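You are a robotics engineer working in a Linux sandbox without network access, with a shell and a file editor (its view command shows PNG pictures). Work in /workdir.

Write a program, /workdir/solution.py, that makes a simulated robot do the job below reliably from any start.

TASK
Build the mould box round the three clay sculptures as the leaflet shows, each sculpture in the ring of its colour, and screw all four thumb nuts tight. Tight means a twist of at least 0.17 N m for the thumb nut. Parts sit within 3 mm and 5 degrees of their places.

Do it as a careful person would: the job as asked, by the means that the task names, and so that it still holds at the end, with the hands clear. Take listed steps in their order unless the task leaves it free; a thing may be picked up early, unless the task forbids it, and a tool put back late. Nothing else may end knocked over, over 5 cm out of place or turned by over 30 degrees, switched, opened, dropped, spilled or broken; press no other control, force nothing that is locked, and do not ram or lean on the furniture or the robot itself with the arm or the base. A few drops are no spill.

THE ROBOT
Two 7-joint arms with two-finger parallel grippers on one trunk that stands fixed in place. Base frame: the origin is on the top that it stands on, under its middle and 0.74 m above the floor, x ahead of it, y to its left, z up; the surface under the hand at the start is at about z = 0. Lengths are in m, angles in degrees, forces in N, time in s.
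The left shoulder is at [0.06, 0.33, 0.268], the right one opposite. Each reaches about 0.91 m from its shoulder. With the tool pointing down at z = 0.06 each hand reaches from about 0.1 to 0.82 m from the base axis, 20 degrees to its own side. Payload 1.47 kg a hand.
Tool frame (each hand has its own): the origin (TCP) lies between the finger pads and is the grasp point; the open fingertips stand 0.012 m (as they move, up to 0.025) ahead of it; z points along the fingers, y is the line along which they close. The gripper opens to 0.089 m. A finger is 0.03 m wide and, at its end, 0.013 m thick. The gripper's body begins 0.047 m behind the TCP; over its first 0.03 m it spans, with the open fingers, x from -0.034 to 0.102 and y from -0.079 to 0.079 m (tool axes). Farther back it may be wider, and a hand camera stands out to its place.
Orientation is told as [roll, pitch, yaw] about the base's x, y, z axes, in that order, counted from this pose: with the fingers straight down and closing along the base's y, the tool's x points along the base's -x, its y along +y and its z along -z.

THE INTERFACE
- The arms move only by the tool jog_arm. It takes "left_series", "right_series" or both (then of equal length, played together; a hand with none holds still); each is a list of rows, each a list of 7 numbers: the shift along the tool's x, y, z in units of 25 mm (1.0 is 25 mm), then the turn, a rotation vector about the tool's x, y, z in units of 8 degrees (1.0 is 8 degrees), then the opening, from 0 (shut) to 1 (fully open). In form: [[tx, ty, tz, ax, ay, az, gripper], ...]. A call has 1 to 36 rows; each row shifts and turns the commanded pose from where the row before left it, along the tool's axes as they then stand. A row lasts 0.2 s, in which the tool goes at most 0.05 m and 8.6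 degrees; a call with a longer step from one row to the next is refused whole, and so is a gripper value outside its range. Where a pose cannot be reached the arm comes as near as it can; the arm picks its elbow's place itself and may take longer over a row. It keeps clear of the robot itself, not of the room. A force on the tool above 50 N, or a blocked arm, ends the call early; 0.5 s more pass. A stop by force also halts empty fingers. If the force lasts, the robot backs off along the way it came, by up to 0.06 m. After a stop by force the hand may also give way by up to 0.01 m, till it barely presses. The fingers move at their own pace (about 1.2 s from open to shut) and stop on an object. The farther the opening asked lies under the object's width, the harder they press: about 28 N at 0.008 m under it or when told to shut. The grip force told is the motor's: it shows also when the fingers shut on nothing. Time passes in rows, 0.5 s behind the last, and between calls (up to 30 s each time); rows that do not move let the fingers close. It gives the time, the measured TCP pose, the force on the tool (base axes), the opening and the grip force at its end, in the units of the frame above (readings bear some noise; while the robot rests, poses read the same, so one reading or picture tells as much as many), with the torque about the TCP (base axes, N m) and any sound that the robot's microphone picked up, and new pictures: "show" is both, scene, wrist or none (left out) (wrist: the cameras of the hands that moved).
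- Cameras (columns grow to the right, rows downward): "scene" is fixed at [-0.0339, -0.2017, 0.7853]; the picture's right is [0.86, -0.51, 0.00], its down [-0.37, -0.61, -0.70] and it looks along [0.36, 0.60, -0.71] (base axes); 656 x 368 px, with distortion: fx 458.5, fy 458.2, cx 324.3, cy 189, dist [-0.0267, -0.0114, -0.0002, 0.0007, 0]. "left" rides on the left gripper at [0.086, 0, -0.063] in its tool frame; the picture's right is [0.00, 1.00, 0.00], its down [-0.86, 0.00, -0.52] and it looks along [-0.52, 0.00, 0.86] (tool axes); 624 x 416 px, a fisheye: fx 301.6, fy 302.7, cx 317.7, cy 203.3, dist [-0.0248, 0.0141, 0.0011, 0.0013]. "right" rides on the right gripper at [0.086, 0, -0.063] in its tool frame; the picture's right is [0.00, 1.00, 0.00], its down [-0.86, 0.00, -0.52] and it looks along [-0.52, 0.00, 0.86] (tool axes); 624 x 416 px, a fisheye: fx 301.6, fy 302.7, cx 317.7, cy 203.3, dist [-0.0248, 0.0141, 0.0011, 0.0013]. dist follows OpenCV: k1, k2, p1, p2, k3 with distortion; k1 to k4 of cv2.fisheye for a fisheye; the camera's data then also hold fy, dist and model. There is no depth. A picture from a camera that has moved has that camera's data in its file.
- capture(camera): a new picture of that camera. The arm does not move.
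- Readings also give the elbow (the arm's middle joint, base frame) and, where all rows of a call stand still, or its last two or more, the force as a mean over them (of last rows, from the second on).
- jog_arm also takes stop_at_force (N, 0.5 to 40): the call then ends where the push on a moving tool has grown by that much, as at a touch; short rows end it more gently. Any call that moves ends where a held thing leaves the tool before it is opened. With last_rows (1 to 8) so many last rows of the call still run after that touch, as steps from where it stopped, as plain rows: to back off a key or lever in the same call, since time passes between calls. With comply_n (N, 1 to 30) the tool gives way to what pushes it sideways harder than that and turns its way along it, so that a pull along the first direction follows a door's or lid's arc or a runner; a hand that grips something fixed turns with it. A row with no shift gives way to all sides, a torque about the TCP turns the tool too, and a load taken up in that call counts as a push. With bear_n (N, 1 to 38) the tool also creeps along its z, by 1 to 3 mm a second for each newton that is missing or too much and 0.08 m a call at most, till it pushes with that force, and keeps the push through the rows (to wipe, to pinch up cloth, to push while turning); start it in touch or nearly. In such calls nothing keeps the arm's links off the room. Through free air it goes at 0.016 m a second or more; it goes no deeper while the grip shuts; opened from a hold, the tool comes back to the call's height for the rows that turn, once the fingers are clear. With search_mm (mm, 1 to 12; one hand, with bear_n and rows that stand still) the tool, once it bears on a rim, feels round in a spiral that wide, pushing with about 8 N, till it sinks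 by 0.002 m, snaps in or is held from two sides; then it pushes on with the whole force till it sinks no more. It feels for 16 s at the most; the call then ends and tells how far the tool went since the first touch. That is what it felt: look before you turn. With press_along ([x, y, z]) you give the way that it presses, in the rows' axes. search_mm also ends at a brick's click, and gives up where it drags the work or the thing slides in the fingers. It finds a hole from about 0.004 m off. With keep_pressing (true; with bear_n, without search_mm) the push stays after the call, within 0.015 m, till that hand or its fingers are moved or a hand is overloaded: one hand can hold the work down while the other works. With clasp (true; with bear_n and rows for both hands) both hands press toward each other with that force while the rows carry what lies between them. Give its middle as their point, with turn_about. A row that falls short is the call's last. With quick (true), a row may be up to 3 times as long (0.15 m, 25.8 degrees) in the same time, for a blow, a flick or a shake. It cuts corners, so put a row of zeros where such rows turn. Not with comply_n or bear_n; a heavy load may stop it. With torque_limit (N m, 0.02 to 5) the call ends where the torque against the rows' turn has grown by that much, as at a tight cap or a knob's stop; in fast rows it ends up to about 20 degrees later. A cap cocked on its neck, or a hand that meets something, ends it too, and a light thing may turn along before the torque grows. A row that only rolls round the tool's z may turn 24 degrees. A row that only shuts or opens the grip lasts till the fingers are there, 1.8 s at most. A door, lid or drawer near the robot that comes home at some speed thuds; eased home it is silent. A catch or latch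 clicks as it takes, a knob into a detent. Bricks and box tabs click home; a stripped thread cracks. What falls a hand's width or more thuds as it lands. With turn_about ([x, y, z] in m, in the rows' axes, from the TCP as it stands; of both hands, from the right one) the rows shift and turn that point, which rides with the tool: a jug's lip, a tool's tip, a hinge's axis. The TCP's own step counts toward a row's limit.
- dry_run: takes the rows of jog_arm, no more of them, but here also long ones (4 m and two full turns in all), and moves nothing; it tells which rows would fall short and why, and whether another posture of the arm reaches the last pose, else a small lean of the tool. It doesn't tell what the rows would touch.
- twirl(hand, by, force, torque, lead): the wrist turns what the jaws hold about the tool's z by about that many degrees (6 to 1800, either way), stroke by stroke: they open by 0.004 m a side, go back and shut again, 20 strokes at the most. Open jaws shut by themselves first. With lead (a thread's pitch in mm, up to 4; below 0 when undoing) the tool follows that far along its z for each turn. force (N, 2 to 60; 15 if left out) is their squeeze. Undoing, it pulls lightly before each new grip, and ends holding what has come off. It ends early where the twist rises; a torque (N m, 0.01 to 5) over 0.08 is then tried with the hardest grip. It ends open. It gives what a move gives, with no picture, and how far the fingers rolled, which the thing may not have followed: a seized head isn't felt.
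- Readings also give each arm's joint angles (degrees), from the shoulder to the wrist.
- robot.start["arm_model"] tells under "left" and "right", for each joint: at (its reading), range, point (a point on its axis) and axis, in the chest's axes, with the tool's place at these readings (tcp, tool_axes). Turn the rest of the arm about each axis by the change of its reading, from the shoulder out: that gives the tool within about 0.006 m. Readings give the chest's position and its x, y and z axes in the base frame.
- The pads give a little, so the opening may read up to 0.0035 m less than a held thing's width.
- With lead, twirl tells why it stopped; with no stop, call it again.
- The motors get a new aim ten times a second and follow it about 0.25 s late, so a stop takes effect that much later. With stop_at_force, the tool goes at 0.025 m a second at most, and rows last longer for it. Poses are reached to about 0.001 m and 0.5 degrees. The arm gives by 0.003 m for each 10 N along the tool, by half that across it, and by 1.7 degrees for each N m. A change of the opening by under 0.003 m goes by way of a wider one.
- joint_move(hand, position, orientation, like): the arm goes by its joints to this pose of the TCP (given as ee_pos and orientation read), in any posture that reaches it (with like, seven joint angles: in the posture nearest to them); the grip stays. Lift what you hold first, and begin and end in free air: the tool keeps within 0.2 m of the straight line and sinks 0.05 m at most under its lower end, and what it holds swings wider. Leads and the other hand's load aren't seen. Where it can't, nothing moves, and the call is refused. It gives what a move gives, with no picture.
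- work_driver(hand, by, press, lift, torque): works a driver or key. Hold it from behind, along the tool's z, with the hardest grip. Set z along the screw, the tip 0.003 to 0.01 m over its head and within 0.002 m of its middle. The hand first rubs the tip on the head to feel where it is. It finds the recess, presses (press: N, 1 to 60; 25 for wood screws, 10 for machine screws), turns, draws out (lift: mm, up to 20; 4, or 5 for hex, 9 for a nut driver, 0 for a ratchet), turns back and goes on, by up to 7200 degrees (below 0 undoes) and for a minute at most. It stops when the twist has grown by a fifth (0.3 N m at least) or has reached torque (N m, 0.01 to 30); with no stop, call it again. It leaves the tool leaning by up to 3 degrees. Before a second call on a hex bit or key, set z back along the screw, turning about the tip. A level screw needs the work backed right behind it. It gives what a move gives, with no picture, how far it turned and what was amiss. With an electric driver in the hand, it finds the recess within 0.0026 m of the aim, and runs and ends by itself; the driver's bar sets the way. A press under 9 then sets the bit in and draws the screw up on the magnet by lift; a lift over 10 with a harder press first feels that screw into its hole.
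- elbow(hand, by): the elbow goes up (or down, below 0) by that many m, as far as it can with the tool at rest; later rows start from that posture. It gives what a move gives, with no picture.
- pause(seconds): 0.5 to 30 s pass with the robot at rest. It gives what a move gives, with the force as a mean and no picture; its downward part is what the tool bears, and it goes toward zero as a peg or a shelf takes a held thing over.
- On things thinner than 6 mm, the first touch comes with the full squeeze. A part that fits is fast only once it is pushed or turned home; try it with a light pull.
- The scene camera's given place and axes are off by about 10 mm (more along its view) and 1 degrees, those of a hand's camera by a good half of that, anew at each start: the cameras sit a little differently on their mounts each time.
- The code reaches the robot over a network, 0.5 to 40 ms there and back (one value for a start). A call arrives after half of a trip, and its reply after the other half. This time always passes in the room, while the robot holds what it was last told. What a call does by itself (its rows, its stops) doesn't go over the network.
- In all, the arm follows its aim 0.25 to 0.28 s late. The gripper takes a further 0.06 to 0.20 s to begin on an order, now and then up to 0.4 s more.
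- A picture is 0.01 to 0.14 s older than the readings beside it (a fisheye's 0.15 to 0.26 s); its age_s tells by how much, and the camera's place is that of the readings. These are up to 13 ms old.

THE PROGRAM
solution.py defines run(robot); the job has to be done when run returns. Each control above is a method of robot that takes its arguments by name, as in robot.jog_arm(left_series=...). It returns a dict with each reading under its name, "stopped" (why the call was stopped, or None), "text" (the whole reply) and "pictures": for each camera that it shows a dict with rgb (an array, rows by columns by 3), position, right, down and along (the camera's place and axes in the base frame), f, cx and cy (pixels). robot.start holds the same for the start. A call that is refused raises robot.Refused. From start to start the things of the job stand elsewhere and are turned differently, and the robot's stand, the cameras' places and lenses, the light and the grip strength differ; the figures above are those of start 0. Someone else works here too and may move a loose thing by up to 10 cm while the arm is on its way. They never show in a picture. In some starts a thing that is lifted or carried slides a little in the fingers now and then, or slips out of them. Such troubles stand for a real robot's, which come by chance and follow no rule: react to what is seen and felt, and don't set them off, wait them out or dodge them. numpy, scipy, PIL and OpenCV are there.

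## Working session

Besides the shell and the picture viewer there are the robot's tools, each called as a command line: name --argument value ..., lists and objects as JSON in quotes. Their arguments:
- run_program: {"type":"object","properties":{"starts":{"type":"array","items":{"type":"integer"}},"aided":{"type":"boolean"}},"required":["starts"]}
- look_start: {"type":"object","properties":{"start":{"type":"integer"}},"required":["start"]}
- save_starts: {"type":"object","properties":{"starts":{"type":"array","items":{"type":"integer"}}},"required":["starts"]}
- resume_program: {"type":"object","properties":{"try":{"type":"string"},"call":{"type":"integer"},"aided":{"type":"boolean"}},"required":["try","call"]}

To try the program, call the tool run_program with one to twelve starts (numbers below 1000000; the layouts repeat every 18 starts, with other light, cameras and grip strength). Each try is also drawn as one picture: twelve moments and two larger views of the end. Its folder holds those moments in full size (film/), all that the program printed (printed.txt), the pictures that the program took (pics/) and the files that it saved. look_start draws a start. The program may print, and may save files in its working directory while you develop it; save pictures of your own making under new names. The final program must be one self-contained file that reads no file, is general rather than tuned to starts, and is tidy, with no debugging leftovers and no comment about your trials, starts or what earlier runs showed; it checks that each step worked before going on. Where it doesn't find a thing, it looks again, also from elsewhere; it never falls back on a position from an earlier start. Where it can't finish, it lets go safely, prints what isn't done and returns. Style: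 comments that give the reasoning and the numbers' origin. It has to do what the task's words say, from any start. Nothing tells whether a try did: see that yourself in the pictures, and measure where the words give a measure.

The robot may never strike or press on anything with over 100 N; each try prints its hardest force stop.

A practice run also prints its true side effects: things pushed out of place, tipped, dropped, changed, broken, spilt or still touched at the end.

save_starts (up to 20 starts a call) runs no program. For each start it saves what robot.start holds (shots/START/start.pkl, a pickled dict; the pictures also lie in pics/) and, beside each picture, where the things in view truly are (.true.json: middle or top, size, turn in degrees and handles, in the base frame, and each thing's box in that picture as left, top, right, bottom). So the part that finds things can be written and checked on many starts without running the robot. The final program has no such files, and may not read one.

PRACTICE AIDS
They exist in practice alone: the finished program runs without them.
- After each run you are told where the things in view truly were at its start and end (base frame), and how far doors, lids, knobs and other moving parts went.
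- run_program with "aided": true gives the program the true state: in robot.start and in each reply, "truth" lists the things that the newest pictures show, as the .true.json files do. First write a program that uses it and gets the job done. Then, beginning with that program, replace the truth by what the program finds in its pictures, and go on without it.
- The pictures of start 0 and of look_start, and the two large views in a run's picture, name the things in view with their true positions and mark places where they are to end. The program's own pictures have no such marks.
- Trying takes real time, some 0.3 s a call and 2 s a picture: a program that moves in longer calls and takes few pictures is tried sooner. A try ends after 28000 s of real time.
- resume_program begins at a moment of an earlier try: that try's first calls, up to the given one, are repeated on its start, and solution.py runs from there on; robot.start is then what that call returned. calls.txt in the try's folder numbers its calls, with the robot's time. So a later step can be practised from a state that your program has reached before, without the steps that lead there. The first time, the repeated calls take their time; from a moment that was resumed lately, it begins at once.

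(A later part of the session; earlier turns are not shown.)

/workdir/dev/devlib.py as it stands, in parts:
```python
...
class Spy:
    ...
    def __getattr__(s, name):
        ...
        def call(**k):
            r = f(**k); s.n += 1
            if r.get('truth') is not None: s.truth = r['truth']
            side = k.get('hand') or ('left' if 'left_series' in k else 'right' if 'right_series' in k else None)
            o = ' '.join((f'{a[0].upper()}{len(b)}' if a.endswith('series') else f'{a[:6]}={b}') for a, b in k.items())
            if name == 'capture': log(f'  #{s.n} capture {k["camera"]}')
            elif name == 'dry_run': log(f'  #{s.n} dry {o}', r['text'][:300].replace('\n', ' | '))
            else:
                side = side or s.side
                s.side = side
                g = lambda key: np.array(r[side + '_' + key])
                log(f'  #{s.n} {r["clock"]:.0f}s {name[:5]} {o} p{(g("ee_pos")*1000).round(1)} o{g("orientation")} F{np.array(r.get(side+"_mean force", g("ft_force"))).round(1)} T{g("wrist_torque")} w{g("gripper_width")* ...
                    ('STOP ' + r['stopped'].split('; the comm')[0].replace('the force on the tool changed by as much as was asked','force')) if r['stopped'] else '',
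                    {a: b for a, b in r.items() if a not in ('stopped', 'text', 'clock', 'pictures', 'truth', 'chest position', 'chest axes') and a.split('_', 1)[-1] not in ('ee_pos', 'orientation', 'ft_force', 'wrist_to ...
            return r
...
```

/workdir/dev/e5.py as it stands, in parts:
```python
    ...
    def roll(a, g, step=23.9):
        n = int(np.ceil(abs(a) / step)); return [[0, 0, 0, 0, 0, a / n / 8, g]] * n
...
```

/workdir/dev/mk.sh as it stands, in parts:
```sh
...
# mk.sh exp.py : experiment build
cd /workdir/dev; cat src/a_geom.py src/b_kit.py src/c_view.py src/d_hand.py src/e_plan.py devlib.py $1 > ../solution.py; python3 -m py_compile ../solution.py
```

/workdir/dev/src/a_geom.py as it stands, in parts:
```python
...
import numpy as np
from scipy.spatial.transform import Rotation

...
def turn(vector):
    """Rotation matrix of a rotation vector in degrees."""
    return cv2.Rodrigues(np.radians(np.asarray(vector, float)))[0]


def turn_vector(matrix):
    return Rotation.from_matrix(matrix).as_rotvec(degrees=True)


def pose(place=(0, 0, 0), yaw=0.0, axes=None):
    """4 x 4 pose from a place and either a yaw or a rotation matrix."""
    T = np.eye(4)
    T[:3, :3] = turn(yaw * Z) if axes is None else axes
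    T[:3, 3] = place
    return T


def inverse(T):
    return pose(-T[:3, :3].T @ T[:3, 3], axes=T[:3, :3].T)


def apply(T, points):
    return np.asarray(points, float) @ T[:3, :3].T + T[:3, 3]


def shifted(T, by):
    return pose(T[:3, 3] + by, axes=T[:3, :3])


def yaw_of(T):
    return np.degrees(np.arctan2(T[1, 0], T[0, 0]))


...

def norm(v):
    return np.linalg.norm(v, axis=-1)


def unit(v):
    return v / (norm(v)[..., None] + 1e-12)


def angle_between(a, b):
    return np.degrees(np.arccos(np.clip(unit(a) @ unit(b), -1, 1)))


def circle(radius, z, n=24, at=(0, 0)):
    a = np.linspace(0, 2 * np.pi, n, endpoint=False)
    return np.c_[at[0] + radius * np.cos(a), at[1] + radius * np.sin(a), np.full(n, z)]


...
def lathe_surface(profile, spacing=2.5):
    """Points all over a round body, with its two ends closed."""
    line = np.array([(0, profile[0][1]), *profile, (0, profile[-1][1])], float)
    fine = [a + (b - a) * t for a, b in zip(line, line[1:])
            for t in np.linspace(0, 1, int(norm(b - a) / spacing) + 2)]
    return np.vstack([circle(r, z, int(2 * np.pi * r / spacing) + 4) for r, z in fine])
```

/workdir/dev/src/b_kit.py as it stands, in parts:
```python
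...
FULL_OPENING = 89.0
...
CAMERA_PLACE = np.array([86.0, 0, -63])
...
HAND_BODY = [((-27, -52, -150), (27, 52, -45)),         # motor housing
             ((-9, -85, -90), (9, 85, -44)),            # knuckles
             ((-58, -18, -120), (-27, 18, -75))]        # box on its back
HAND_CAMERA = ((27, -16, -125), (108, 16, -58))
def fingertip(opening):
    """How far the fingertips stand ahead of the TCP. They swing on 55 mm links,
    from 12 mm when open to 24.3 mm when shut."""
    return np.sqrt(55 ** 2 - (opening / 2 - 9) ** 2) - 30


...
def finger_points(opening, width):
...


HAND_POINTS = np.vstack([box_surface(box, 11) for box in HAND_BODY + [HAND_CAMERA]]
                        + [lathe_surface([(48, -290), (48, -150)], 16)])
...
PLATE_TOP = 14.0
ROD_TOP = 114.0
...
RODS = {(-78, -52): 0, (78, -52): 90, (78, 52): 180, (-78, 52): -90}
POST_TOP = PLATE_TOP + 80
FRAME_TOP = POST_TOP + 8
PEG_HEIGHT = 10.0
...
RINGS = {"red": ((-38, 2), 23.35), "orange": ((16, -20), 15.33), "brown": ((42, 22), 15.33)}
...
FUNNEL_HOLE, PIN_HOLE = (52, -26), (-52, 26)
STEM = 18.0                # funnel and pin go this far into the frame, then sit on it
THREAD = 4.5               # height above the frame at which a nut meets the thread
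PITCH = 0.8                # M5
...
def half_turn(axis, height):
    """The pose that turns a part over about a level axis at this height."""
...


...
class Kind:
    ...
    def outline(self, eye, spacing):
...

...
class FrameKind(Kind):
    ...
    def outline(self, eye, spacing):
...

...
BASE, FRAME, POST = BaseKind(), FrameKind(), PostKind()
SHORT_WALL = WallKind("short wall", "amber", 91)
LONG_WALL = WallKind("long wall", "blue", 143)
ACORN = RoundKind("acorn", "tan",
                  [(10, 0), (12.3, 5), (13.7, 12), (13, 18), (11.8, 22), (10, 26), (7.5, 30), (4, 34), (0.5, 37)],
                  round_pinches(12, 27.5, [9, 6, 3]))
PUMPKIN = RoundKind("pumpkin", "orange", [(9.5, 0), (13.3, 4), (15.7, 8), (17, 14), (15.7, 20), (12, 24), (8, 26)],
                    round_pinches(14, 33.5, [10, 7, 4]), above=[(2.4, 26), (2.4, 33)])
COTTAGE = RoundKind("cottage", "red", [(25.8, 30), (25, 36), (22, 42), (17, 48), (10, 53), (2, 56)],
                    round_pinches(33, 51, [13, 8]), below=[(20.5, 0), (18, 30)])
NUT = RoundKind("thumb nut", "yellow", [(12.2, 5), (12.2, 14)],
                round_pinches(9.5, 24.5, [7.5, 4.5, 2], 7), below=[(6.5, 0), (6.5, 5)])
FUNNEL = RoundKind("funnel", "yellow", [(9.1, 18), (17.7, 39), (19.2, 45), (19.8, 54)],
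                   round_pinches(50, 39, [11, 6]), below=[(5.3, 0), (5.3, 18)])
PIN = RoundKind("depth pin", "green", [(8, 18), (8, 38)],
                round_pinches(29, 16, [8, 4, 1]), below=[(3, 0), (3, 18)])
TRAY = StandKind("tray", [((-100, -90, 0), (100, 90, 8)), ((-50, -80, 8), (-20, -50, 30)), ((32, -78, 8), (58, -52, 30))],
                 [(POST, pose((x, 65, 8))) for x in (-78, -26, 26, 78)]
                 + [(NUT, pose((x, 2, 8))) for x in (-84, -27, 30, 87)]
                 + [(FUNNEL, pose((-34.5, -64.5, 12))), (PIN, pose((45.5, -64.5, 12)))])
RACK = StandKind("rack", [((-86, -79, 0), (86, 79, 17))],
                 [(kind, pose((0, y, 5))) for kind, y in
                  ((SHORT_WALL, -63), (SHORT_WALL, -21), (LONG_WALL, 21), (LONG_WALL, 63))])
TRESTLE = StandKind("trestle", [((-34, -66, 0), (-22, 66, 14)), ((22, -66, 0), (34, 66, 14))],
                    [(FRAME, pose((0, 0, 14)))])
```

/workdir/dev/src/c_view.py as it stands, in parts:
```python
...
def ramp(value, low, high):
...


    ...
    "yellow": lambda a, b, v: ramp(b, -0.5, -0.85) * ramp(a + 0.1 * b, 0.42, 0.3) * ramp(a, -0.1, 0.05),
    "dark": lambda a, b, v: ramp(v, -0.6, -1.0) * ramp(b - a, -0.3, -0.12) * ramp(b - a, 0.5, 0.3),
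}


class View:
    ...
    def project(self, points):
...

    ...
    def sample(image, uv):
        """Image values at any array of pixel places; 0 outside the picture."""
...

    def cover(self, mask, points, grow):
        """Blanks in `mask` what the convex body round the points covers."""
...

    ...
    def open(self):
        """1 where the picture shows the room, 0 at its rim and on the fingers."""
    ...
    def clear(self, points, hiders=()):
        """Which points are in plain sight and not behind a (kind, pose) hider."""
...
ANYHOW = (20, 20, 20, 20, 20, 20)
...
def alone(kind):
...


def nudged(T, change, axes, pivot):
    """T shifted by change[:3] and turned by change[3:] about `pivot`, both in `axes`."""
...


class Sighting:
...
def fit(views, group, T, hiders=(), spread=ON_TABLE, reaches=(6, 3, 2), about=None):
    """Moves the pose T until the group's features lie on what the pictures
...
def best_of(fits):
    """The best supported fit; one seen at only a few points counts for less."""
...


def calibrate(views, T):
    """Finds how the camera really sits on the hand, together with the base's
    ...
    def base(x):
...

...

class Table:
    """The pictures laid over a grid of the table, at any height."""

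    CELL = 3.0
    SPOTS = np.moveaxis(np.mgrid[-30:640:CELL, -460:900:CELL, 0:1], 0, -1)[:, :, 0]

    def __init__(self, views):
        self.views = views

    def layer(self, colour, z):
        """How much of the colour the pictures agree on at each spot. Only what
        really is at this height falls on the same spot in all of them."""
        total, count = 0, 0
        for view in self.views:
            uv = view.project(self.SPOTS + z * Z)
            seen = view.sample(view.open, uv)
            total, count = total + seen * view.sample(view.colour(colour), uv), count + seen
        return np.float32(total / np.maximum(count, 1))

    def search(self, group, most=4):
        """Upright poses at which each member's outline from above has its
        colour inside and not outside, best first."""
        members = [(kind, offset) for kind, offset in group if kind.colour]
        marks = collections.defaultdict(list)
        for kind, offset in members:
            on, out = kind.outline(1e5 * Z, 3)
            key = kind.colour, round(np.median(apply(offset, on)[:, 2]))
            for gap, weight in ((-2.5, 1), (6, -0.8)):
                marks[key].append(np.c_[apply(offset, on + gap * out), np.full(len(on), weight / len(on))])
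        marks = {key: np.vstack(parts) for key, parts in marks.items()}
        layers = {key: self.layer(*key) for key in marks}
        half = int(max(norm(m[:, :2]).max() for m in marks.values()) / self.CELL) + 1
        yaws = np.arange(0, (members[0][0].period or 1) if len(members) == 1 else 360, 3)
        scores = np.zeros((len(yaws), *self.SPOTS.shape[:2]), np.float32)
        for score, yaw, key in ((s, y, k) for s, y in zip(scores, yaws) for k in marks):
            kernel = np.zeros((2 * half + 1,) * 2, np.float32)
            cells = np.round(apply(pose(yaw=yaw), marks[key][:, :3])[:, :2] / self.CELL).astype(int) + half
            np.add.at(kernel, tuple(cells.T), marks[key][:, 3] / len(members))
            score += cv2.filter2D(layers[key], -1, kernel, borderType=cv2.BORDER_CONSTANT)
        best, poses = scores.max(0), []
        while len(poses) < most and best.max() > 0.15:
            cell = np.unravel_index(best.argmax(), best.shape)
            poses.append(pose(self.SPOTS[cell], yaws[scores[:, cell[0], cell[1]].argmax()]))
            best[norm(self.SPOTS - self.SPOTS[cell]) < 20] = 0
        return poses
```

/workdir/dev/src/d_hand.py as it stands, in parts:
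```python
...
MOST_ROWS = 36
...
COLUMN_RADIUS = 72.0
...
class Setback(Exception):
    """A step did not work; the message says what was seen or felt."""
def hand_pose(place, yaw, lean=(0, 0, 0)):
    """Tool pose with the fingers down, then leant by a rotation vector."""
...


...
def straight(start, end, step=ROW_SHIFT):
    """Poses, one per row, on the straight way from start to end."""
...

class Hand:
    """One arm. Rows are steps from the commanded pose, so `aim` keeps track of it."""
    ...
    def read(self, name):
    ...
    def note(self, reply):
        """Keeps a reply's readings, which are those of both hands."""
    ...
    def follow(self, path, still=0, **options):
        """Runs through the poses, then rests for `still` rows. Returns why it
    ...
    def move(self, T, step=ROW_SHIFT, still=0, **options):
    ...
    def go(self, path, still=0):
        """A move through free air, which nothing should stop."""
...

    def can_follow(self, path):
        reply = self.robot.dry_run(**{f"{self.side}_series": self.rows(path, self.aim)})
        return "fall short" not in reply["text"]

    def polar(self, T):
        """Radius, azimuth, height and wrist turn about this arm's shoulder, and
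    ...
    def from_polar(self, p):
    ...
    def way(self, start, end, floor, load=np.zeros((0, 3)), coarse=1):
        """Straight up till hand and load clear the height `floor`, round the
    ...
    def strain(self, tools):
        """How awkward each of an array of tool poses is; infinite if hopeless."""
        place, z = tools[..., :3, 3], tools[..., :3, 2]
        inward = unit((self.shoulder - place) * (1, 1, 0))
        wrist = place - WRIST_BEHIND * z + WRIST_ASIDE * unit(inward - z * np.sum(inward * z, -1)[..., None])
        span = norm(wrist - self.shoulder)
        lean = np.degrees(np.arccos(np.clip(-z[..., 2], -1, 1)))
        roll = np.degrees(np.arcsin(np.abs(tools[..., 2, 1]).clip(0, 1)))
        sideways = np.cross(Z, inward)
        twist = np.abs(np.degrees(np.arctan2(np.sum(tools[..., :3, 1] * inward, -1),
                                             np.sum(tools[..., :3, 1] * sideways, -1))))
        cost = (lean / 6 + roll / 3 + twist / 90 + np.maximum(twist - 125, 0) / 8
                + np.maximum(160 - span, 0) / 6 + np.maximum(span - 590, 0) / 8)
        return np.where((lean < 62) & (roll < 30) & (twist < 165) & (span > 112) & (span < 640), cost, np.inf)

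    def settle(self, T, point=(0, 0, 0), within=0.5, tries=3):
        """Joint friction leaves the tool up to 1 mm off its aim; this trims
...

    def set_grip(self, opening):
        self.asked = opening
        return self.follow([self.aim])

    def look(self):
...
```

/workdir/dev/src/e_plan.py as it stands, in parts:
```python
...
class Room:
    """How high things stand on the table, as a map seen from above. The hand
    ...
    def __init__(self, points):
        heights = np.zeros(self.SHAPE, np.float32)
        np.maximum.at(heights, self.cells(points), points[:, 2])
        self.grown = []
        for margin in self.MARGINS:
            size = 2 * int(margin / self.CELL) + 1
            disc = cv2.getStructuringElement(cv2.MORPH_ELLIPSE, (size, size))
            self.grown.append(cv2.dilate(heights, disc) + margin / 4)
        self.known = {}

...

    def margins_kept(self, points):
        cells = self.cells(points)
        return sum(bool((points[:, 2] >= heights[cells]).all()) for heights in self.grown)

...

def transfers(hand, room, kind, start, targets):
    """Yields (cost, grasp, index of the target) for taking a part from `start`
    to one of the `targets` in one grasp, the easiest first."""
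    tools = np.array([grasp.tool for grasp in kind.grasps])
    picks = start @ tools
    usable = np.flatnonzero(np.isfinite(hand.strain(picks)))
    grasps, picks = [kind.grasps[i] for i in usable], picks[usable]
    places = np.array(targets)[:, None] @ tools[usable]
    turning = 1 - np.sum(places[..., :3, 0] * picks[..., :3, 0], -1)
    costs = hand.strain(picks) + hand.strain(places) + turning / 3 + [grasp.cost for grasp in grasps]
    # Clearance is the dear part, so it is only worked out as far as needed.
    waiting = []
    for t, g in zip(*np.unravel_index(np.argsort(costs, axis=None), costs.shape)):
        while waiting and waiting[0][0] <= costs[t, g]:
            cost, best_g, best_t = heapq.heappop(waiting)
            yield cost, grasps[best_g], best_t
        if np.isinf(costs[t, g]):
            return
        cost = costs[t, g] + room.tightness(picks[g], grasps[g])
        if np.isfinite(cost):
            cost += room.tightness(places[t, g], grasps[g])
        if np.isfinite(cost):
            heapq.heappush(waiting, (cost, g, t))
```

```bash
cd /workdir/dev; python3 - <<'E'
s=open('src/a_geom.py').read()
s=s.replace("from scipy.spatial.transform import Rotation","from scipy import fft, ndimage\nfrom scipy.spatial.transform import Rotation")
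s=s.replace('''def norm(v):
    return np.linalg.norm(v, axis=-1)''','''def norm(v):
    return np.sqrt(np.einsum("...i,...i", v, v))''')
s=s.replace('''def circle(''','''def tilt_of(T):
    return angle_between(Z, T[:3, 2])


def pointing(axis):
    """The pose whose z is `axis` and whose x is level."""
    x = unit(np.cross(Z, axis) + 1e-6 * X)
    return pose(axes=np.c_[x, np.cross(axis, x), axis])


def directions(n):
    """n directions spread evenly over the sphere, by the golden angle."""
    z, a = np.linspace(1, -1, n), 2.39996 * np.arange(n)
    return np.c_[np.sqrt(1 - z * z) * np.cos(a), np.sqrt(1 - z * z) * np.sin(a), z]


def circle(''')
open('src/a_geom.py','w').write(s)

s=open('src/c_view.py').read()
s=s.replace('''ramp(b - a, 0.5, 0.3),
}''','''ramp(b - a, 0.5, 0.3),
    "bare": lambda a, b, v: ramp(np.hypot(a, b), 0.11, 0.07) * ramp(v, -0.6, -0.4),
}''')
s=s[:s.index('class Table:')]+'''class Table:
    """The pictures laid over a grid of the table, at any height."""

    CELL = 3.0
    SPOTS = np.moveaxis(np.mgrid[-30:645:CELL, -450:900:CELL, 0:1], 0, -1)[:, :, 0]

    def __init__(self, views):
        self.views = views

    def layer(self, colour, z, masks=None):
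        """How much of the colour the pictures agree on at each spot. Only what
        really is at this height falls on the same spot in all of them."""
        total, count = 0, 0
        for view, mask in zip(self.views, masks or [view.open for view in self.views]):
            uv = view.project(self.SPOTS + z * Z)
            seen = view.sample(mask, uv)
            total, count = total + seen * view.sample(view.colour(colour), uv), count + seen
        return np.float32(total / np.maximum(count, min(2, len(self.views))))

    def search(self, group, most=4):
        """Upright poses at which each member's outline from above has its
        colour inside and not outside, best first."""
        members = [(kind, offset) for kind, offset in group if kind.colour]
        marks = collections.defaultdict(list)
        for kind, offset in members:
            on, out = kind.outline(1e5 * Z, 3)
            key = kind.colour, round(np.median(apply(offset, on)[:, 2]))
            for gap, weight in ((-2.5, 1), (6, -0.8)):
                marks[key].append(np.c_[apply(offset, on + gap * out), np.full(len(on), weight / len(on))])
        layers = [(np.vstack(parts), fft.rfft2(self.layer(*key))) for key, parts in marks.items()]
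        shape = self.SPOTS.shape[:2]
        best, best_yaw = np.zeros(shape), np.zeros(shape)
        for yaw in range(0, (group[0][0].period or 1) if len(group) == 1 else 360, 3):
            spectrum = 0
            for points, layer in layers:
                stencil = np.zeros(shape, np.float32)
                cells = np.round(apply(pose(yaw=yaw), points[:, :3])[:, :2] / self.CELL).astype(int)
                np.add.at(stencil, tuple(-cells.T), points[:, 3] / len(members))
                spectrum = spectrum + layer * fft.rfft2(stencil)
            score = fft.irfft2(spectrum, shape)
            best_yaw[score > best] = yaw
            best = np.maximum(best, score)
        poses = []
        while len(poses) < most and best.max() > 0.15:
            cell = np.unravel_index(best.argmax(), shape)
            poses.append(pose(self.SPOTS[cell], best_yaw[cell]))
            best[norm(self.SPOTS - self.SPOTS[cell]) < 20] = 0
        return poses

    def lumps(self, kind, known):
        """Middles of the lumps of this kind's colour, at any height, that none
        of the `known` (kind, pose) accounts for."""
        masks = [view.open.copy() for view in self.views]
        for (view, mask), (other, where) in itertools.product(zip(self.views, masks), known):
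            if other.colour == kind.colour:
                view.cover(mask, apply(where, other.surface[::9]), 2)
        heights = np.arange(2, 130, 4)
        solid = np.array([self.layer(kind.colour, z, masks) for z in heights]) > 0.45
        # Pictures in which something else is in the way have no say.
        level, row, column = np.nonzero(solid)
        points = self.SPOTS[row, column] + heights[level, None] * Z
        total, count = np.zeros(len(points)), np.zeros(len(points))
        for view, mask in zip(self.views, masks):
            uv = view.project(points)
            seen = view.clear(points, known) * view.sample(mask, uv)
            total, count = total + seen * view.sample(view.colour(kind.colour), uv), count + seen
        solid[level, row, column] = total > 0.75 * np.maximum(count, 2)
        labels = ndimage.label(solid, np.ones((3, 3, 3)))[0][level, row, column]
        sizes = np.bincount(labels, minlength=1)
        return [points[labels == i].mean(0) for i in np.flatnonzero(sizes >= kind.size / 3) if i]


def outline_score(views, kind, T):
    """How well the outline has the kind's colour inside and another outside."""
    scores = []
    for view in views:
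        on, out = kind.outline(apply(inverse(T), view.eye), kind.size / 10)
        inner, outer = (view.project(apply(T, on + gap * out)) for gap in (-2, 2 + kind.size / 30))
        colour = view.colour(kind.colour)
        match = view.sample(colour, inner) * (1 - 0.8 * view.sample(colour, outer))
        scores.append(match[view.sample(view.open, inner) > 0.99])
    scores = np.concatenate(scores)
    return scores.sum() / (len(scores) + 10)


def fit_anyhow(views, kind, middle, floor, known):
    """The pose of a part that lies anyhow round `middle`, on something about
    `floor` high. Every attitude is tried, and the likeliest are fitted."""
    near = sorted(views, key=lambda view: -view.clear(middle + circle(15, 0), known).sum() / norm(view.eye - middle))
    axes = np.vstack([directions(60), circle(1, 0, 18)])
    trials = []
    for axis, yaw in itertools.product(axes, range(0, kind.period or 1, 15)):
        T = pointing(axis) @ pose(yaw=yaw)
        T = shifted(T, middle - apply(T, kind.middle))
        resting = shifted(T, (floor - apply(T, kind.surface[::5])[:, 2].min()) * Z)
        trials += [T, resting] if abs(resting[2, 3] - T[2, 3]) < 20 else [T]
    trials.sort(key=lambda T: -outline_score(near[:3], kind, T))
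    fits = [fit(near[:4], alone(kind), T, known, ANYHOW, (12, 8, 5, 3)) for T in trials[:16]]
    fits.sort(key=lambda f: -f.support)
    turns = [A @ B for A in kind.alike for B in [np.eye(4)] + ([half_turn(X, 4)] if kind is FRAME else [])]
    return best_of(fit(views, alone(kind), f.pose @ A, known, ANYHOW, (4, 3, 2)) for f in fits[:4] for A in turns)
'''
open('src/c_view.py','w').write(s)

s=open('src/d_hand.py').read()
s=s.replace('''    def can_follow(self, path):
''','''    def can_follow(self, path):
        if len(path) > MOST_ROWS:
            path = [path[i] for i in np.linspace(0, len(path) - 1, MOST_ROWS).astype(int)]
''')
s=s.replace("(lean < 62)","(lean < 92)")
s=s.replace('''    def set_grip(self, opening):''','''    def roll(self, angle, step, **options):
        """Turns the tool about its own z, by `step` degrees a row at most."""
        n = int(np.ceil(abs(angle) / step))
        return self.follow([self.aim @ pose(yaw=angle * i / n) for i in range(1, n + 1)], **options)

    def set_grip(self, opening):''')
open('src/d_hand.py','w').write(s)

s=open('src/e_plan.py').read()
s=s.replace('''        self.grown = []
''','''        self.heights, self.grown = heights, []
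''')
s=s.replace('''    def margins_kept''','''    def height(self, points):
        return self.heights[self.cells(points)]

    def margins_kept''')
s=s.replace('''def transfers(''','''def fouls(kind, grasp):
    """Whether the part itself would be in the way of the gripper's body."""
    points = apply(inverse(grasp.tool), kind.surface[::3])
    return any(((points > np.array(low) - 5) & (points < np.array(high) + 5)).all(1).any()
               for low, high in HAND_BODY + [HAND_CAMERA])


def transfers(''')
s=s.replace('''        if np.isfinite(cost):
            heapq''','''        if np.isfinite(cost) and not fouls(kind, grasps[g]):
            heapq''')
open('src/e_plan.py','w').write(s)
E
cat > src/f_scene.py <<'E'


# ---------------------------------------------------------------- what is where

GOOD_SUPPORT = 0.45        # right fits agree at 0.55 or more, wrong ones at under 0.4

# A place for a part, on a carrier or on the table. It first meets a peg, rod,
# groove or hole `lead` above it.
Seat = collections.namedtuple("Seat", "carrier offset lead")


def place_of(item):
    """Pose in the base frame of a Thing or a Seat."""
    return item.offset if item.carrier is None else place_of(item.carrier) @ item.offset


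class Thing:
    """A part or a stand. It moves with its carrier, if it has one; its offset
    is None while its place is not known."""

    def __init__(self, kind, carrier=None, offset=None):
        self.kind, self.carrier, self.offset = kind, carrier, offset
        self.last_seen = None

    @property
    def known(self):
        return self.offset is not None and (self.carrier is None or self.carrier.known)

    def put(self, T, carrier=None):
        self.carrier = carrier
        self.offset = T if carrier is None else inverse(place_of(carrier)) @ T
        self.last_seen = apply(T, self.kind.middle)

    def lose(self):
        if self.known:
            self.last_seen = apply(place_of(self), self.kind.middle)
        self.carrier = self.offset = None


class Scene:
    """All things of the kit, and what the pictures have shown of them."""

    def __init__(self, columns):
        self.base, self.tray, self.rack, trestle = (Thing(kind) for kind in (BASE, TRAY, RACK, TRESTLE))
        stands = [self.tray, self.rack, trestle]
        self.things = [self.base, *stands, Thing(ACORN), Thing(PUMPKIN), Thing(COTTAGE)]
        self.things += [Thing(kind, stand, offset) for stand in stands for kind, offset in stand.kind.holds]
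        self.fixed = np.vstack([lathe_surface([(COLUMN_RADIUS, 340)], 1.5) + (*at[:2], 0) for at in columns])
        self.leaflet = np.zeros((0, 3))
        self.views = []

    def of_kind(self, kind):
        return [thing for thing in self.things if thing.kind is kind]

    def group(self, thing):
        return alone(thing.kind) + [(t.kind, t.offset) for t in self.things if t.carrier is thing]

    def others(self, *these):
        """(kind, pose) of what is known, without these things and their riders."""
        return [(t.kind, place_of(t)) for t in self.things if t.known and t not in these and t.carrier not in these]

    def room(self, *without):
        things = [apply(T, kind.surface) for kind, T in self.others(*without)]
        return Room(np.vstack([self.fixed, self.leaflet, *things]))

    def floor(self):
        """A height at which everything on the table is cleared with room to spare."""
        return max([ROD_TOP] + [apply(T, kind.surface[::5])[:, 2].max() for kind, T in self.others()]) + 16

    def refit(self, views, thing, hiders=(), reaches=(6, 3, 2)):
        """Checks that a thing is about where it was, and sharpens its pose.
        Returns False only if the pictures show that it is not there."""
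        if thing.kind.colour:
            # A part has some play on its carrier, so it is fitted by itself.
            group = alone(thing.kind)
            others = [(t.kind, place_of(t)) for t in self.things if t.known and t is not thing]
        else:
            group, others = self.group(thing), self.others(thing)
        found = fit(views, group, place_of(thing), others + list(hiders), (4, 4, 0, 0, 0, 2), reaches)
        if found.points < 40:
            return True
        if found.support >= GOOD_SUPPORT:
            thing.put(found.pose, thing.carrier)
        return found.support >= GOOD_SUPPORT

    def find(self, views, thing):
        """Searches the whole table for an upright thing with its riders."""
        group, others = self.group(thing), self.others(thing)
        if any(kind.colour for kind, _ in group):
            turns = FRAME.alike if thing.kind in (BASE, TRESTLE) else [np.eye(4)]
            found = best_of(fit(views, group, T @ A, others) for T in Table(views).search(group) for A in turns)
            if found.support >= GOOD_SUPPORT and found.points >= 40:
                thing.put(found.pose)
                return True
        return False

    def survey(self, views):
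        """Brings all that stands on the table up to date."""
        self.views = views
        for thing in self.things:
            if thing.carrier is None and not (thing.known and self.refit(views, thing)):
                if not self.find(views, thing) and thing.kind.grasps:
                    thing.lose()
        if self.tray.known and not len(self.leaflet):
            self.leaflet = self.leaflet_slope()

    def leaflet_slope(self):
        """The leaflet is too pale to be found. It leans back by 30 degrees from
        45 mm or more behind the tray's posts, and reaches along to the base."""
        posts = apply(place_of(self.tray), [offset[:3, 3] for kind, offset in TRAY.holds if kind is POST])
        back, along = np.mgrid[0:170:2, -150:350:2].reshape(2, -1)
        return np.c_[posts[:, 0].max() + 45 + back, posts[:, 1].mean() + along, back * np.tan(np.radians(60))]

    def hunt(self, views, part):
        """Looks for a part that may lie anyhow, first near where it last was."""
        kind, known, room = part.kind, self.others(part), self.room(part)
        near = place_of(self.base)[:3, 3] if part.last_seen is None else part.last_seen
        fits = []
        for middle in sorted(Table(views).lumps(kind, known), key=lambda p: norm(p - near))[:5]:
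            floor = np.median(room.height(middle + circle(6, 0)))
            fits.append(fit_anyhow(views, kind, middle, floor, known))
            if fits[-1].support > 0.7:
                break
        found = best_of(fits)
        if found.support >= GOOD_SUPPORT:
            self.lay(part, found.pose)
        return part.known

    def lay(self, part, T):
        """Notes a loose part's pose, in the form that is most nearly upright."""
        if part.kind.period == 0:
            T = shifted(pointing(T[:3, 2]), T[:3, 3])
        part.put(min((T @ A for A in part.kind.same), key=lambda P: round(tilt_of(P) / 30)))

    def free_spots(self, part, room):
        """Bare places on the table with space round them, nearest to the part first."""
        bare = np.uint8(Table(self.views).layer("bare", 0) > 0.6)
        spots = Table.SPOTS.reshape(-1, 3)
        bare &= (room.height(spots) == 0).reshape(bare.shape)
        space = cv2.distanceTransform(np.pad(bare, 1), cv2.DIST_L2, 3)[1:-1, 1:-1].ravel() * Table.CELL
        wide = np.flatnonzero(space > part.kind.size / 2 + 12)
        chosen = []
        for spot in spots[wide[np.argsort(norm(spots[wide] - part.last_seen) - 3 * np.minimum(space[wide], 70))]]:
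            if len(chosen) < 10 and all(norm(spot - other) > 50 for other in chosen):
                chosen.append(spot)
        return chosen

    def rests(self, part, room):
        """Places to put a part down and grip it anew: lists of seats, from
        those where it stands upright to those where it only gets nearer to that."""
        kind = part.kind
        if isinstance(kind, WallKind):
            taken = [t.offset[1, 3] for t in self.things if t.carrier is self.rack and t is not part]
            slots = [(held, T) for held, T in RACK.holds if all(abs(T[1, 3] - y) > 10 for y in taken)]
            on_end = pose((-40, 0, kind.body[:, 0].max()), axes=turn(90 * Y))
            return [[Seat(self.rack, T @ A, 12) for held, T in slots if held in (kind, LONG_WALL) for A in kind.same],
                    [Seat(self.rack, T @ on_end @ A, 12) for _, T in slots for A in kind.same]]
        # Funnel, pin and nut stand badly on the table, but well where they came from.
        taken = [t.offset[:3, 3] for t in self.things if t.carrier is self.tray and t is not part]
        rests = [[Seat(self.tray, T @ A, STEM if kind in (FUNNEL, PIN) else 5) for held, T in TRAY.holds
                  if held is kind and kind.period == 0 and all(norm(T[:3, 3] - at) > 10 for at in taken)
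                  for A in kind.same]]
        spots = self.free_spots(part, room)
        for tilt in (0, 30, 60, 90, 100, 110) if kind.period == 0 else (0,):
            if tilt < tilt_of(place_of(part)) - 30 or (tilt == 0 and kind not in (FUNNEL, PIN)):
                T = pose(axes=turn(tilt * X))
                T = shifted(T, -apply(T, kind.middle) * (1, 1, 0) - apply(T, kind.surface)[:, 2].min() * Z)
                rests.append([Seat(None, pose(spot, yaw) @ T @ A, 0) for spot in spots for yaw in range(0, 360, 30)
                              for A in (kind.same if kind is POST else [np.eye(4)])])
        return rests
E
cat > src/g_job.py <<'E'


# ---------------------------------------------------------------- the job

TOUCH = 7.0                # N; the base begins to slide at about this push
SEATED = 1.5               # mm that a part may seem to be above its seat
TIGHT = 0.24               # N m; 0.17 is asked, and the reading is good to 0.03
NUT_OPENING = 36.0

Plan = collections.namedtuple("Plan", "cost grasp seat")


class Job:
    """The left arm does the work, as the kit lies on its side of the table."""

    def __init__(self, robot):
        self.robot, readings = robot, dict(robot.start)
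        self.hand, self.idle = Hand(robot, "left", readings), Hand(robot, "right", readings)
        self.scene = Scene([self.hand.shoulder, self.idle.shoulder, (0, 0)])

    # ------------------------------------------------------------ looking

    def look_at(self, point, height, twist):
        """A picture from `height` above the table with the point well clear
        of the fingers, or None if the arm cannot get there."""
        hand = self.hand
        yaw = hand.polar(hand_pose(point, 0))[1] + twist
        T = hand_pose((point[0], point[1], height + CAMERA_PLACE[2]), yaw)
        T = shifted(T, (0.3 * height - CAMERA_PLACE[0]) * T[:3, 0])
        if not hand.can_follow(hand.way(hand.aim, T, self.scene.floor(), coarse=4)):
            return None
        hand.asked = FULL_OPENING
        hand.go(hand.way(hand.aim, T, self.scene.floor()), still=4)
        return hand.look()

    def overview(self, twist=-180):
        """Pictures of the whole working area from high up."""
        points = [self.hand.shoulder + turn(azimuth * Z) @ (380, 0, 0) for azimuth in (55, 5, -45)]
        points.sort(key=lambda p: norm(p - self.hand.aim[:3, 3]) * (norm(points[0] - points[2]) > 0))
        return [view for view in (self.look_at(p, 340, twist) for p in points) if view]

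    def look_round(self, point, twists=(-60, -140, -220, -300)):
        """Close pictures of a point from several sides."""
        if self.hand.polar(self.hand.aim)[3] < -180:
            twists = twists[::-1]
        height = self.scene.floor() + 90
        return [view for view in (self.look_at(point, height, twist) for twist in twists) if view]

    def prepare(self):
        """Gets the idle arm out of the way, calibrates the camera and finds the kit."""
        idle, scene = self.idle, self.scene
        idle.follow(idle.way(idle.aim, idle.from_polar(np.array([330, -45, 350, -90, 0, 0, 0])), 200))
        views = []
        for twist in (-180, -100, -260):
            views += self.overview(twist)
            # Uncalibrated pictures disagree by some pixels, so one is fitted at a time.
            found = best_of(fit([view], alone(BASE), T @ A, (), (10, 10, 10, 1, 1, 5), (12, 8, 4, 2))
                            for T in Table(views).search(alone(BASE), 3) for A in BASE.alike for view in views)
            if found.support >= 0.6:
                views += self.look_round(found.pose[:3, 3])
                mount, found = calibrate(views, pose(found.pose[:3, 3] * (1, 1, 0), yaw_of(found.pose)))
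                if found.support >= 0.6:
                    break
        else:
            raise Setback("the base was not found")
        self.hand.mount = mount
        scene.base.put(found.pose)
        scene.survey(views)

    def look_again(self, part, seats, attempt):
        """After a setback: sees what has moved, and where the part is. Returns
        its seat if it is at home after all."""
        scene, hand = self.scene, self.hand
        if part.known:
            part.last_seen = apply(place_of(part), part.kind.middle)
        views = self.overview((-180, -100, -260)[attempt % 3])
        scene.survey(views)
        if not part.known:
            scene.hunt(views, part)
        if part.last_seen is not None:
            views += self.look_round(part.last_seen)
        scene.survey(views)
        for seat in seats[::len(part.kind.same)]:
            if self.confirm(views, part, seat):
                return seat
        if part.known and part.carrier not in (None, scene.base) and scene.refit(views, part):
            return None
        part.lose()
        if not scene.hunt(views, part):
            raise Setback(f"the {part.kind.name} was not found")
        return None

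    def confirm(self, views, part, seat, blind=False):
        """Whether the pictures show the part in its seat; `blind` is the answer
        if they show too little of it."""
        kind, home = part.kind, place_of(seat)
        found = fit(views, alone(kind), home, self.scene.others(part), (3, 3, 3, 2, 2, 2), (7, 4, 2))
        if found.points < 25:
            there, found = blind, found._replace(pose=home)
        else:
            there = found.support >= 0.35 and norm(apply(found.pose, kind.middle) - apply(home, kind.middle)) < 2.5
        if there:
            part.put(pose((*found.pose[:2, 3], home[2, 3]), axes=home[:3, :3]), seat.carrier)
        return there

    # ------------------------------------------------------------ planning

    def plan(self, part, seats, room, worst=np.inf):
        """The easiest grasp that takes the part to one of the seats and that
        the arm can follow all the way, or None."""
        hand, start, floor = self.hand, place_of(part), self.scene.floor()
        targets = [place_of(seat) for seat in seats]
        refused = []
        for cost, grasp, i in transfers(hand, room, part.kind, start, targets) if seats else ():
            if cost > worst or len(refused) > 14:
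                break
            pick, place = start @ grasp.tool, targets[i] @ grasp.tool
            if any(np.abs(T[:3, :3] - bad[:3, :3]).max() < 0.2 and norm(T[:3, 3] - bad[:3, 3]) < 20
                   for T in (pick, place) for bad in refused):
                continue
            load = apply(inverse(grasp.tool), part.kind.surface[::7])
            there, on = hand.way(hand.aim, pick, floor, coarse=4), hand.way(pick, place, floor, load, coarse=4)
            if hand.can_follow(there + on):
                return Plan(cost, grasp, seats[i])
            refused.append(place if hand.can_follow(there) else pick)
        return None

    def choose(self, part, seats):
        """A plan straight to a seat if there is a fair one, else to a rest."""
        room = self.scene.room(part)
        plan = self.plan(part, seats, room, worst=24)
        for rests in [] if plan else self.scene.rests(part, room):
            plan = plan or self.plan(part, [rest for rest in rests if self.helps(part, rest, seats, room)], room)
        plan = plan or self.plan(part, seats, room)
        if not plan:
            raise Setback(f"no way was found to grip the {part.kind.name}")
        return plan

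    def helps(self, part, rest, seats, room):
        """A rest is of no use if it is where the part already is."""
        return norm(apply(place_of(rest), part.kind.middle) - part.last_seen) > 10

    def difficulty(self, part, seats):
        if not part.known:
            return np.inf
        ways = transfers(self.hand, self.scene.room(part), part.kind, place_of(part), [place_of(s) for s in seats])
        return next(ways, [1000])[0]

    # ------------------------------------------------------------ handling

    def feel_way(self, T, force=TOUCH, still=1):
        """Moves slowly and stops at a touch. Returns whether it touched."""
        stopped = self.hand.move(T, step=10, still=still, stop_at_force=force)
        if stopped and "force on the tool changed" not in stopped:
            raise Setback(stopped)
        return bool(stopped)

    def hover(self, part, grasp):
        """Brings the open hand over the part and looks whether it is still there."""
        hand, scene = self.hand, self.scene
        pick = place_of(part) @ grasp.tool
        # No loose thing stands higher than 90, wherever it may have been put.
        height = max(95, apply(place_of(part), part.kind.surface)[:, 2].max() + 10)
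        lowest = apply(pick, np.vstack([HAND_POINTS, finger_points(grasp.opening, grasp.width)]))[:, 2].min()
        hand.asked = grasp.opening
        hand.go(hand.way(hand.aim, shifted(pick, (height - lowest) * Z), scene.floor()), still=4)
        views = [hand.look()]
        if part.carrier is not None:
            scene.refit(views, part.carrier, reaches=(12, 6, 3, 2))
        if not scene.refit(views, part, reaches=(10, 5, 3, 2)):
            raise Setback(f"the {part.kind.name} is not where it was")

    def pick(self, part, grasp):
        """Grips the part below the hand. Returns its pose in the tool frame."""
        hand, pick = self.hand, place_of(part) @ grasp.tool
        hand.go(straight(hand.aim, shifted(pick, (hand.aim[2, 3] - pick[2, 3]) * Z)))
        if self.feel_way(pick) and hand.pose[2, 3] - pick[2, 3] > 2:
            raise Setback(f"the fingers touched something above the {part.kind.name}")
        hand.settle(pick, within=0.9)
        hand.set_grip(0)
        if abs(hand.opening - grasp.width) > 3.5:
            raise Setback(f"the grip on the {part.kind.name} is {hand.opening:.0f} mm wide")
        # The pads centre and square the part; within their plane it stays as it was.
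        off = inverse(hand.pose) @ pick
        return pose(off[:3, 3] * (1, 0, 1), axes=turn(turn_vector(off[:3, :3]) * Y)) @ inverse(grasp.tool)

    def see_held(self, part, held, seat):
        """Looks how the part has slid in the fingers and whether the seat has
        moved. Returns the part's pose in the tool frame."""
        hand, kind = self.hand, part.kind
        views = [hand.look()]
        if seat.carrier is not None and not self.scene.refit(views, seat.carrier, [(kind, hand.pose @ held)], (4, 3, 2)):
            raise Setback(f"the {seat.carrier.kind.name} is not where it was")
        if kind in (FUNNEL, PIN):
            self.scene.refit(views, *self.scene.of_kind(FRAME), [(kind, hand.pose @ held)], (4, 3, 2))
        # Between the pads a part can only turn, or slide, and that mostly down.
        pads = hand.pose @ pose((0, 0, fingertip(hand.opening) - 10))
        spread = (0.8, 0.3, 3, 0.5, 2 if kind is NUT else 4, 0.5)
        found = best_of(fit(views, alone(kind), nudged(hand.pose @ held, np.array(slip), pads[:3, :3], pads[:3, 3]),
                            self.scene.others(part), spread, (8, 5, 3, 2), pads)
                        for slip in ([0] * 6, [0, 0, 4, 0, 0, 0], [0, 0, 0, 0, 5, 0], [0, 0, 0, 0, -5, 0]))
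        return inverse(hand.pose) @ found.pose if found.support > 0.35 else held

    def insert(self, part, held, seat):
        """Lowers the held part into its seat, by sight and then by touch."""
        hand = self.hand
        stop = THREAD if part.kind is NUT and seat.carrier is self.scene.base else 0

        def gap():
            return apply(hand.pose @ held, part.kind.middle)[2] - apply(place_of(seat), part.kind.middle)[2]

        def push(force=TOUCH):
            self.feel_way(shifted(hand.aim, (stop - gap() - 4) * Z), force, still=2)
            return gap() < stop + SEATED

        for attempt in range(4):
            held = self.see_held(part, held, seat)
            if attempt and gap() < seat.lead - 3:
                # It is in, and as far as it goes unless a firmer push helps.
                return gap() < stop + SEATED or push() or push(2 * TOUCH)
            above = shifted(place_of(seat) @ inverse(held), (seat.lead + 5) * Z)
            self.feel_way(shifted(above, max(hand.aim[2, 3] - above[2, 3], 0) * Z), still=0)
            if not self.feel_way(above):
                hand.settle(above, held[:3, 3])
                if push():
                    return True
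            if attempt and abs(gap() - seat.lead) < 3:
                hand.follow([hand.aim], still=2, bear_n=6, search_mm=4, press_along=(-hand.aim[2, :3]).tolist())
                if push():
                    return True
        raise Setback(f"the {part.kind.name} does not go into its place")

    def carry(self, part, held, seat):
        hand, floor = self.hand, self.scene.floor()
        load = apply(held, part.kind.surface[::7])
        # The first 21 mm go slowly, out of the slot or off the peg.
        out = straight(hand.aim, shifted(hand.aim, 21 * Z), 7)
        home = place_of(seat) @ inverse(held)
        lowest = apply(home, np.vstack([load, HAND_POINTS, finger_points(0, 0)]))[:, 2].min()
        hand.go(out + hand.way(out[-1], shifted(home, (floor - lowest) * Z), floor, load), still=4)

    def withdraw(self, opening):
        """Lets go and rises clear of everything."""
        hand = self.hand
        hand.set_grip(opening)
        lowest = apply(hand.aim, np.vstack([HAND_POINTS, finger_points(0, 0)]))[:, 2].min()
        rise = max(self.scene.floor() - lowest, 30)
        off = straight(hand.aim, shifted(hand.aim, 20 * Z), 10)
        hand.follow(off + straight(off[-1], shifted(hand.aim, rise * Z)), still=3)

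    def transfer(self, part, seats):
        """Takes the part to a seat or, failing that, to a rest. Returns which."""
        scene, hand = self.scene, self.hand
        for _ in range(3):
            plan, planned = self.choose(part, seats), place_of(part)
            self.hover(part, plan.grasp)
            if norm(place_of(part)[:3, 3] - planned[:3, 3]) < 5:
                break
        origin = Seat(part.carrier, part.offset, {scene.rack: 12, scene.tray: 5}.get(part.carrier, 0))
        try:
            held = self.pick(part, plan.grasp)
        except Setback:
            self.withdraw(plan.grasp.opening)
            raise
        part.lose()
        try:
            self.carry(part, held, plan.seat)
            self.insert(part, held, plan.seat)
        except Setback:
            part.last_seen = hand.pose[:3, 3]
            self.put_back(part, held, origin, plan.grasp)
            raise
        part.put(hand.pose @ held, plan.seat.carrier)
        if part.kind is NUT and plan.seat.carrier is scene.base:
            self.screw(part, plan.seat, plan.grasp)
        self.withdraw(plan.grasp.opening)
        if not self.confirm([hand.look()], part, plan.seat, blind=True):
            raise Setback(f"the {part.kind.name} does not sit as it should")
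        return plan.seat

    def put_back(self, part, held, origin, grasp):
        """Returns a part that is still held to where it came from."""
        hand = self.hand
        if abs(hand.opening - grasp.width) < 3.5:
            try:
                self.carry(part, held, origin)
                self.insert(part, held, origin)
            except Setback:
                hand.move(shifted(hand.aim, -200 * Z), step=10, stop_at_force=3)
            part.put(hand.pose @ held, origin.carrier)
        self.withdraw(grasp.opening)

    # ------------------------------------------------------------ screwing

    def stroke_range(self):
        """How far the upright hand can roll back and forward from here."""
        hand, limits = self.hand, []
        twist = hand.polar(hand.aim)[3]
        for most in (twist + 30, twist + 330):
            for angle in np.linspace(most, 0, int(abs(most) / 15) + 2):
                if hand.can_follow([hand.aim @ pose(yaw=angle * i / 8) for i in range(1, 9)]):
                    break
            limits.append(angle)
        return limits

    def screw(self, nut, seat, grasp):
        """Turns the nut, which rests on the thread, down and tight."""
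        hand, robot = self.hand, self.robot
        if tilt_of(hand.aim) < 180 - 1.5:
            rod = place_of(seat)[:3, 3] + (THREAD + 2 + fingertip(24.5)) * Z
            hand.set_grip(NUT_OPENING + 6)
            upright = hand_pose(rod, hand.polar(hand_pose(rod, 0))[1] - 180)
            hand.go(hand.way(hand.aim, shifted(upright, 25 * Z), FRAME_TOP + 25))
            if self.feel_way(upright):
                raise Setback("the fingers touched something above the thumb nut")
            hand.settle(upright)
        back, forward = self.stroke_range()
        middle, angle, turned = hand.aim, 0, 0
        # Clockwise from above is forward. The nut needs THREAD / PITCH turns; the
        # fast strokes end a good turn short of that, as they stop late.
        while turned < 360 * (THREAD / PITCH + 2.5):
            if forward - angle < 45:
                hand.set_grip(NUT_OPENING)
                hand.aim = middle @ pose(yaw=angle) if turned == 0 else hand.aim
                hand.roll(back - angle, 23.9)
                angle = back
            hand.set_grip(0)
            if abs(hand.opening - 24.5) > 3.5:
                raise Setback("the thumb nut is not between the fingers")
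            fast = turned + forward - angle < 360 * (THREAD / PITCH - 1)
            press = {"bear_n": 3} if turned < 200 else {}
            if hand.roll(forward - angle, 23.9 if fast else 10, torque_limit=0.12, **press):
                break
            turned, angle = turned + forward - angle, forward
        for _ in range(4):
            reply = hand.note(robot.twirl(hand=hand.side, by=1080, force=20, torque=TIGHT, lead=PITCH))
            hand.aim, hand.asked = hand.pose, hand.opening
            if reply["stopped"]:
                break
        if "twist" not in (reply["stopped"] or "") and "too hard" not in (reply["stopped"] or ""):
            raise Setback(f"the thumb nut did not get tight ({reply['stopped']})")

    # ------------------------------------------------------------ the leaflet's steps

    def fill(self, kind, places, lead, carrier=None):
        """Puts a part of this kind in each of the places, the easiest first."""
        carrier = carrier or self.scene.base
        waiting, places, setbacks = self.scene.of_kind(kind), list(places), 0
        part, lost = None, False
        while places:
            seats = [Seat(carrier, T @ A, lead) for T in places for A in kind.same]
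            part = part or min(waiting, key=lambda p: self.difficulty(p, seats))
            try:
                seat = self.look_again(part, seats, setbacks - 1) if lost or not part.known else None
                seat, lost = seat or self.transfer(part, seats), False
            except Setback as setback:
                print(f"{kind.name}: {setback}")
                setbacks, lost = setbacks + 1, True
                if setbacks > 7:
                    raise
                continue
            for i, other in enumerate(seats):
                if other is seat:
                    del places[i // len(kind.same)]
                    waiting.remove(part)
                    part = None

    def steps(self):
        for kind, ring in ((PUMPKIN, "orange"), (ACORN, "brown"), (COTTAGE, "red")):
            yield kind, [pose((*RINGS[ring][0], PLATE_TOP))], PEG_HEIGHT
        yield POST, [pose((*rod, PLATE_TOP), yaw) for rod, yaw in RODS.items()], ROD_TOP - PLATE_TOP
        yield SHORT_WALL, [pose((x, 0, PLATE_TOP), 90) for x in (-78, 78)], POST_TOP - PLATE_TOP
        yield LONG_WALL, [pose((0, y, PLATE_TOP)) for y in (-52, 52)], POST_TOP - PLATE_TOP
        yield FRAME, [pose((0, 0, POST_TOP))], ROD_TOP - POST_TOP
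        yield NUT, [pose((*rod, FRAME_TOP)) for rod in RODS], ROD_TOP - FRAME_TOP
        frame = self.scene.of_kind(FRAME)[0]
        yield FUNNEL, [pose((*FUNNEL_HOLE, 8 - 20))], 20, frame
        yield PIN, [pose((*PIN_HOLE, 8 - 20))], 20, frame


def run(robot):
    job = Job(robot)
    job.prepare()
    for step in job.steps():
        job.fill(*step)
E
```

```text
(no output)
```

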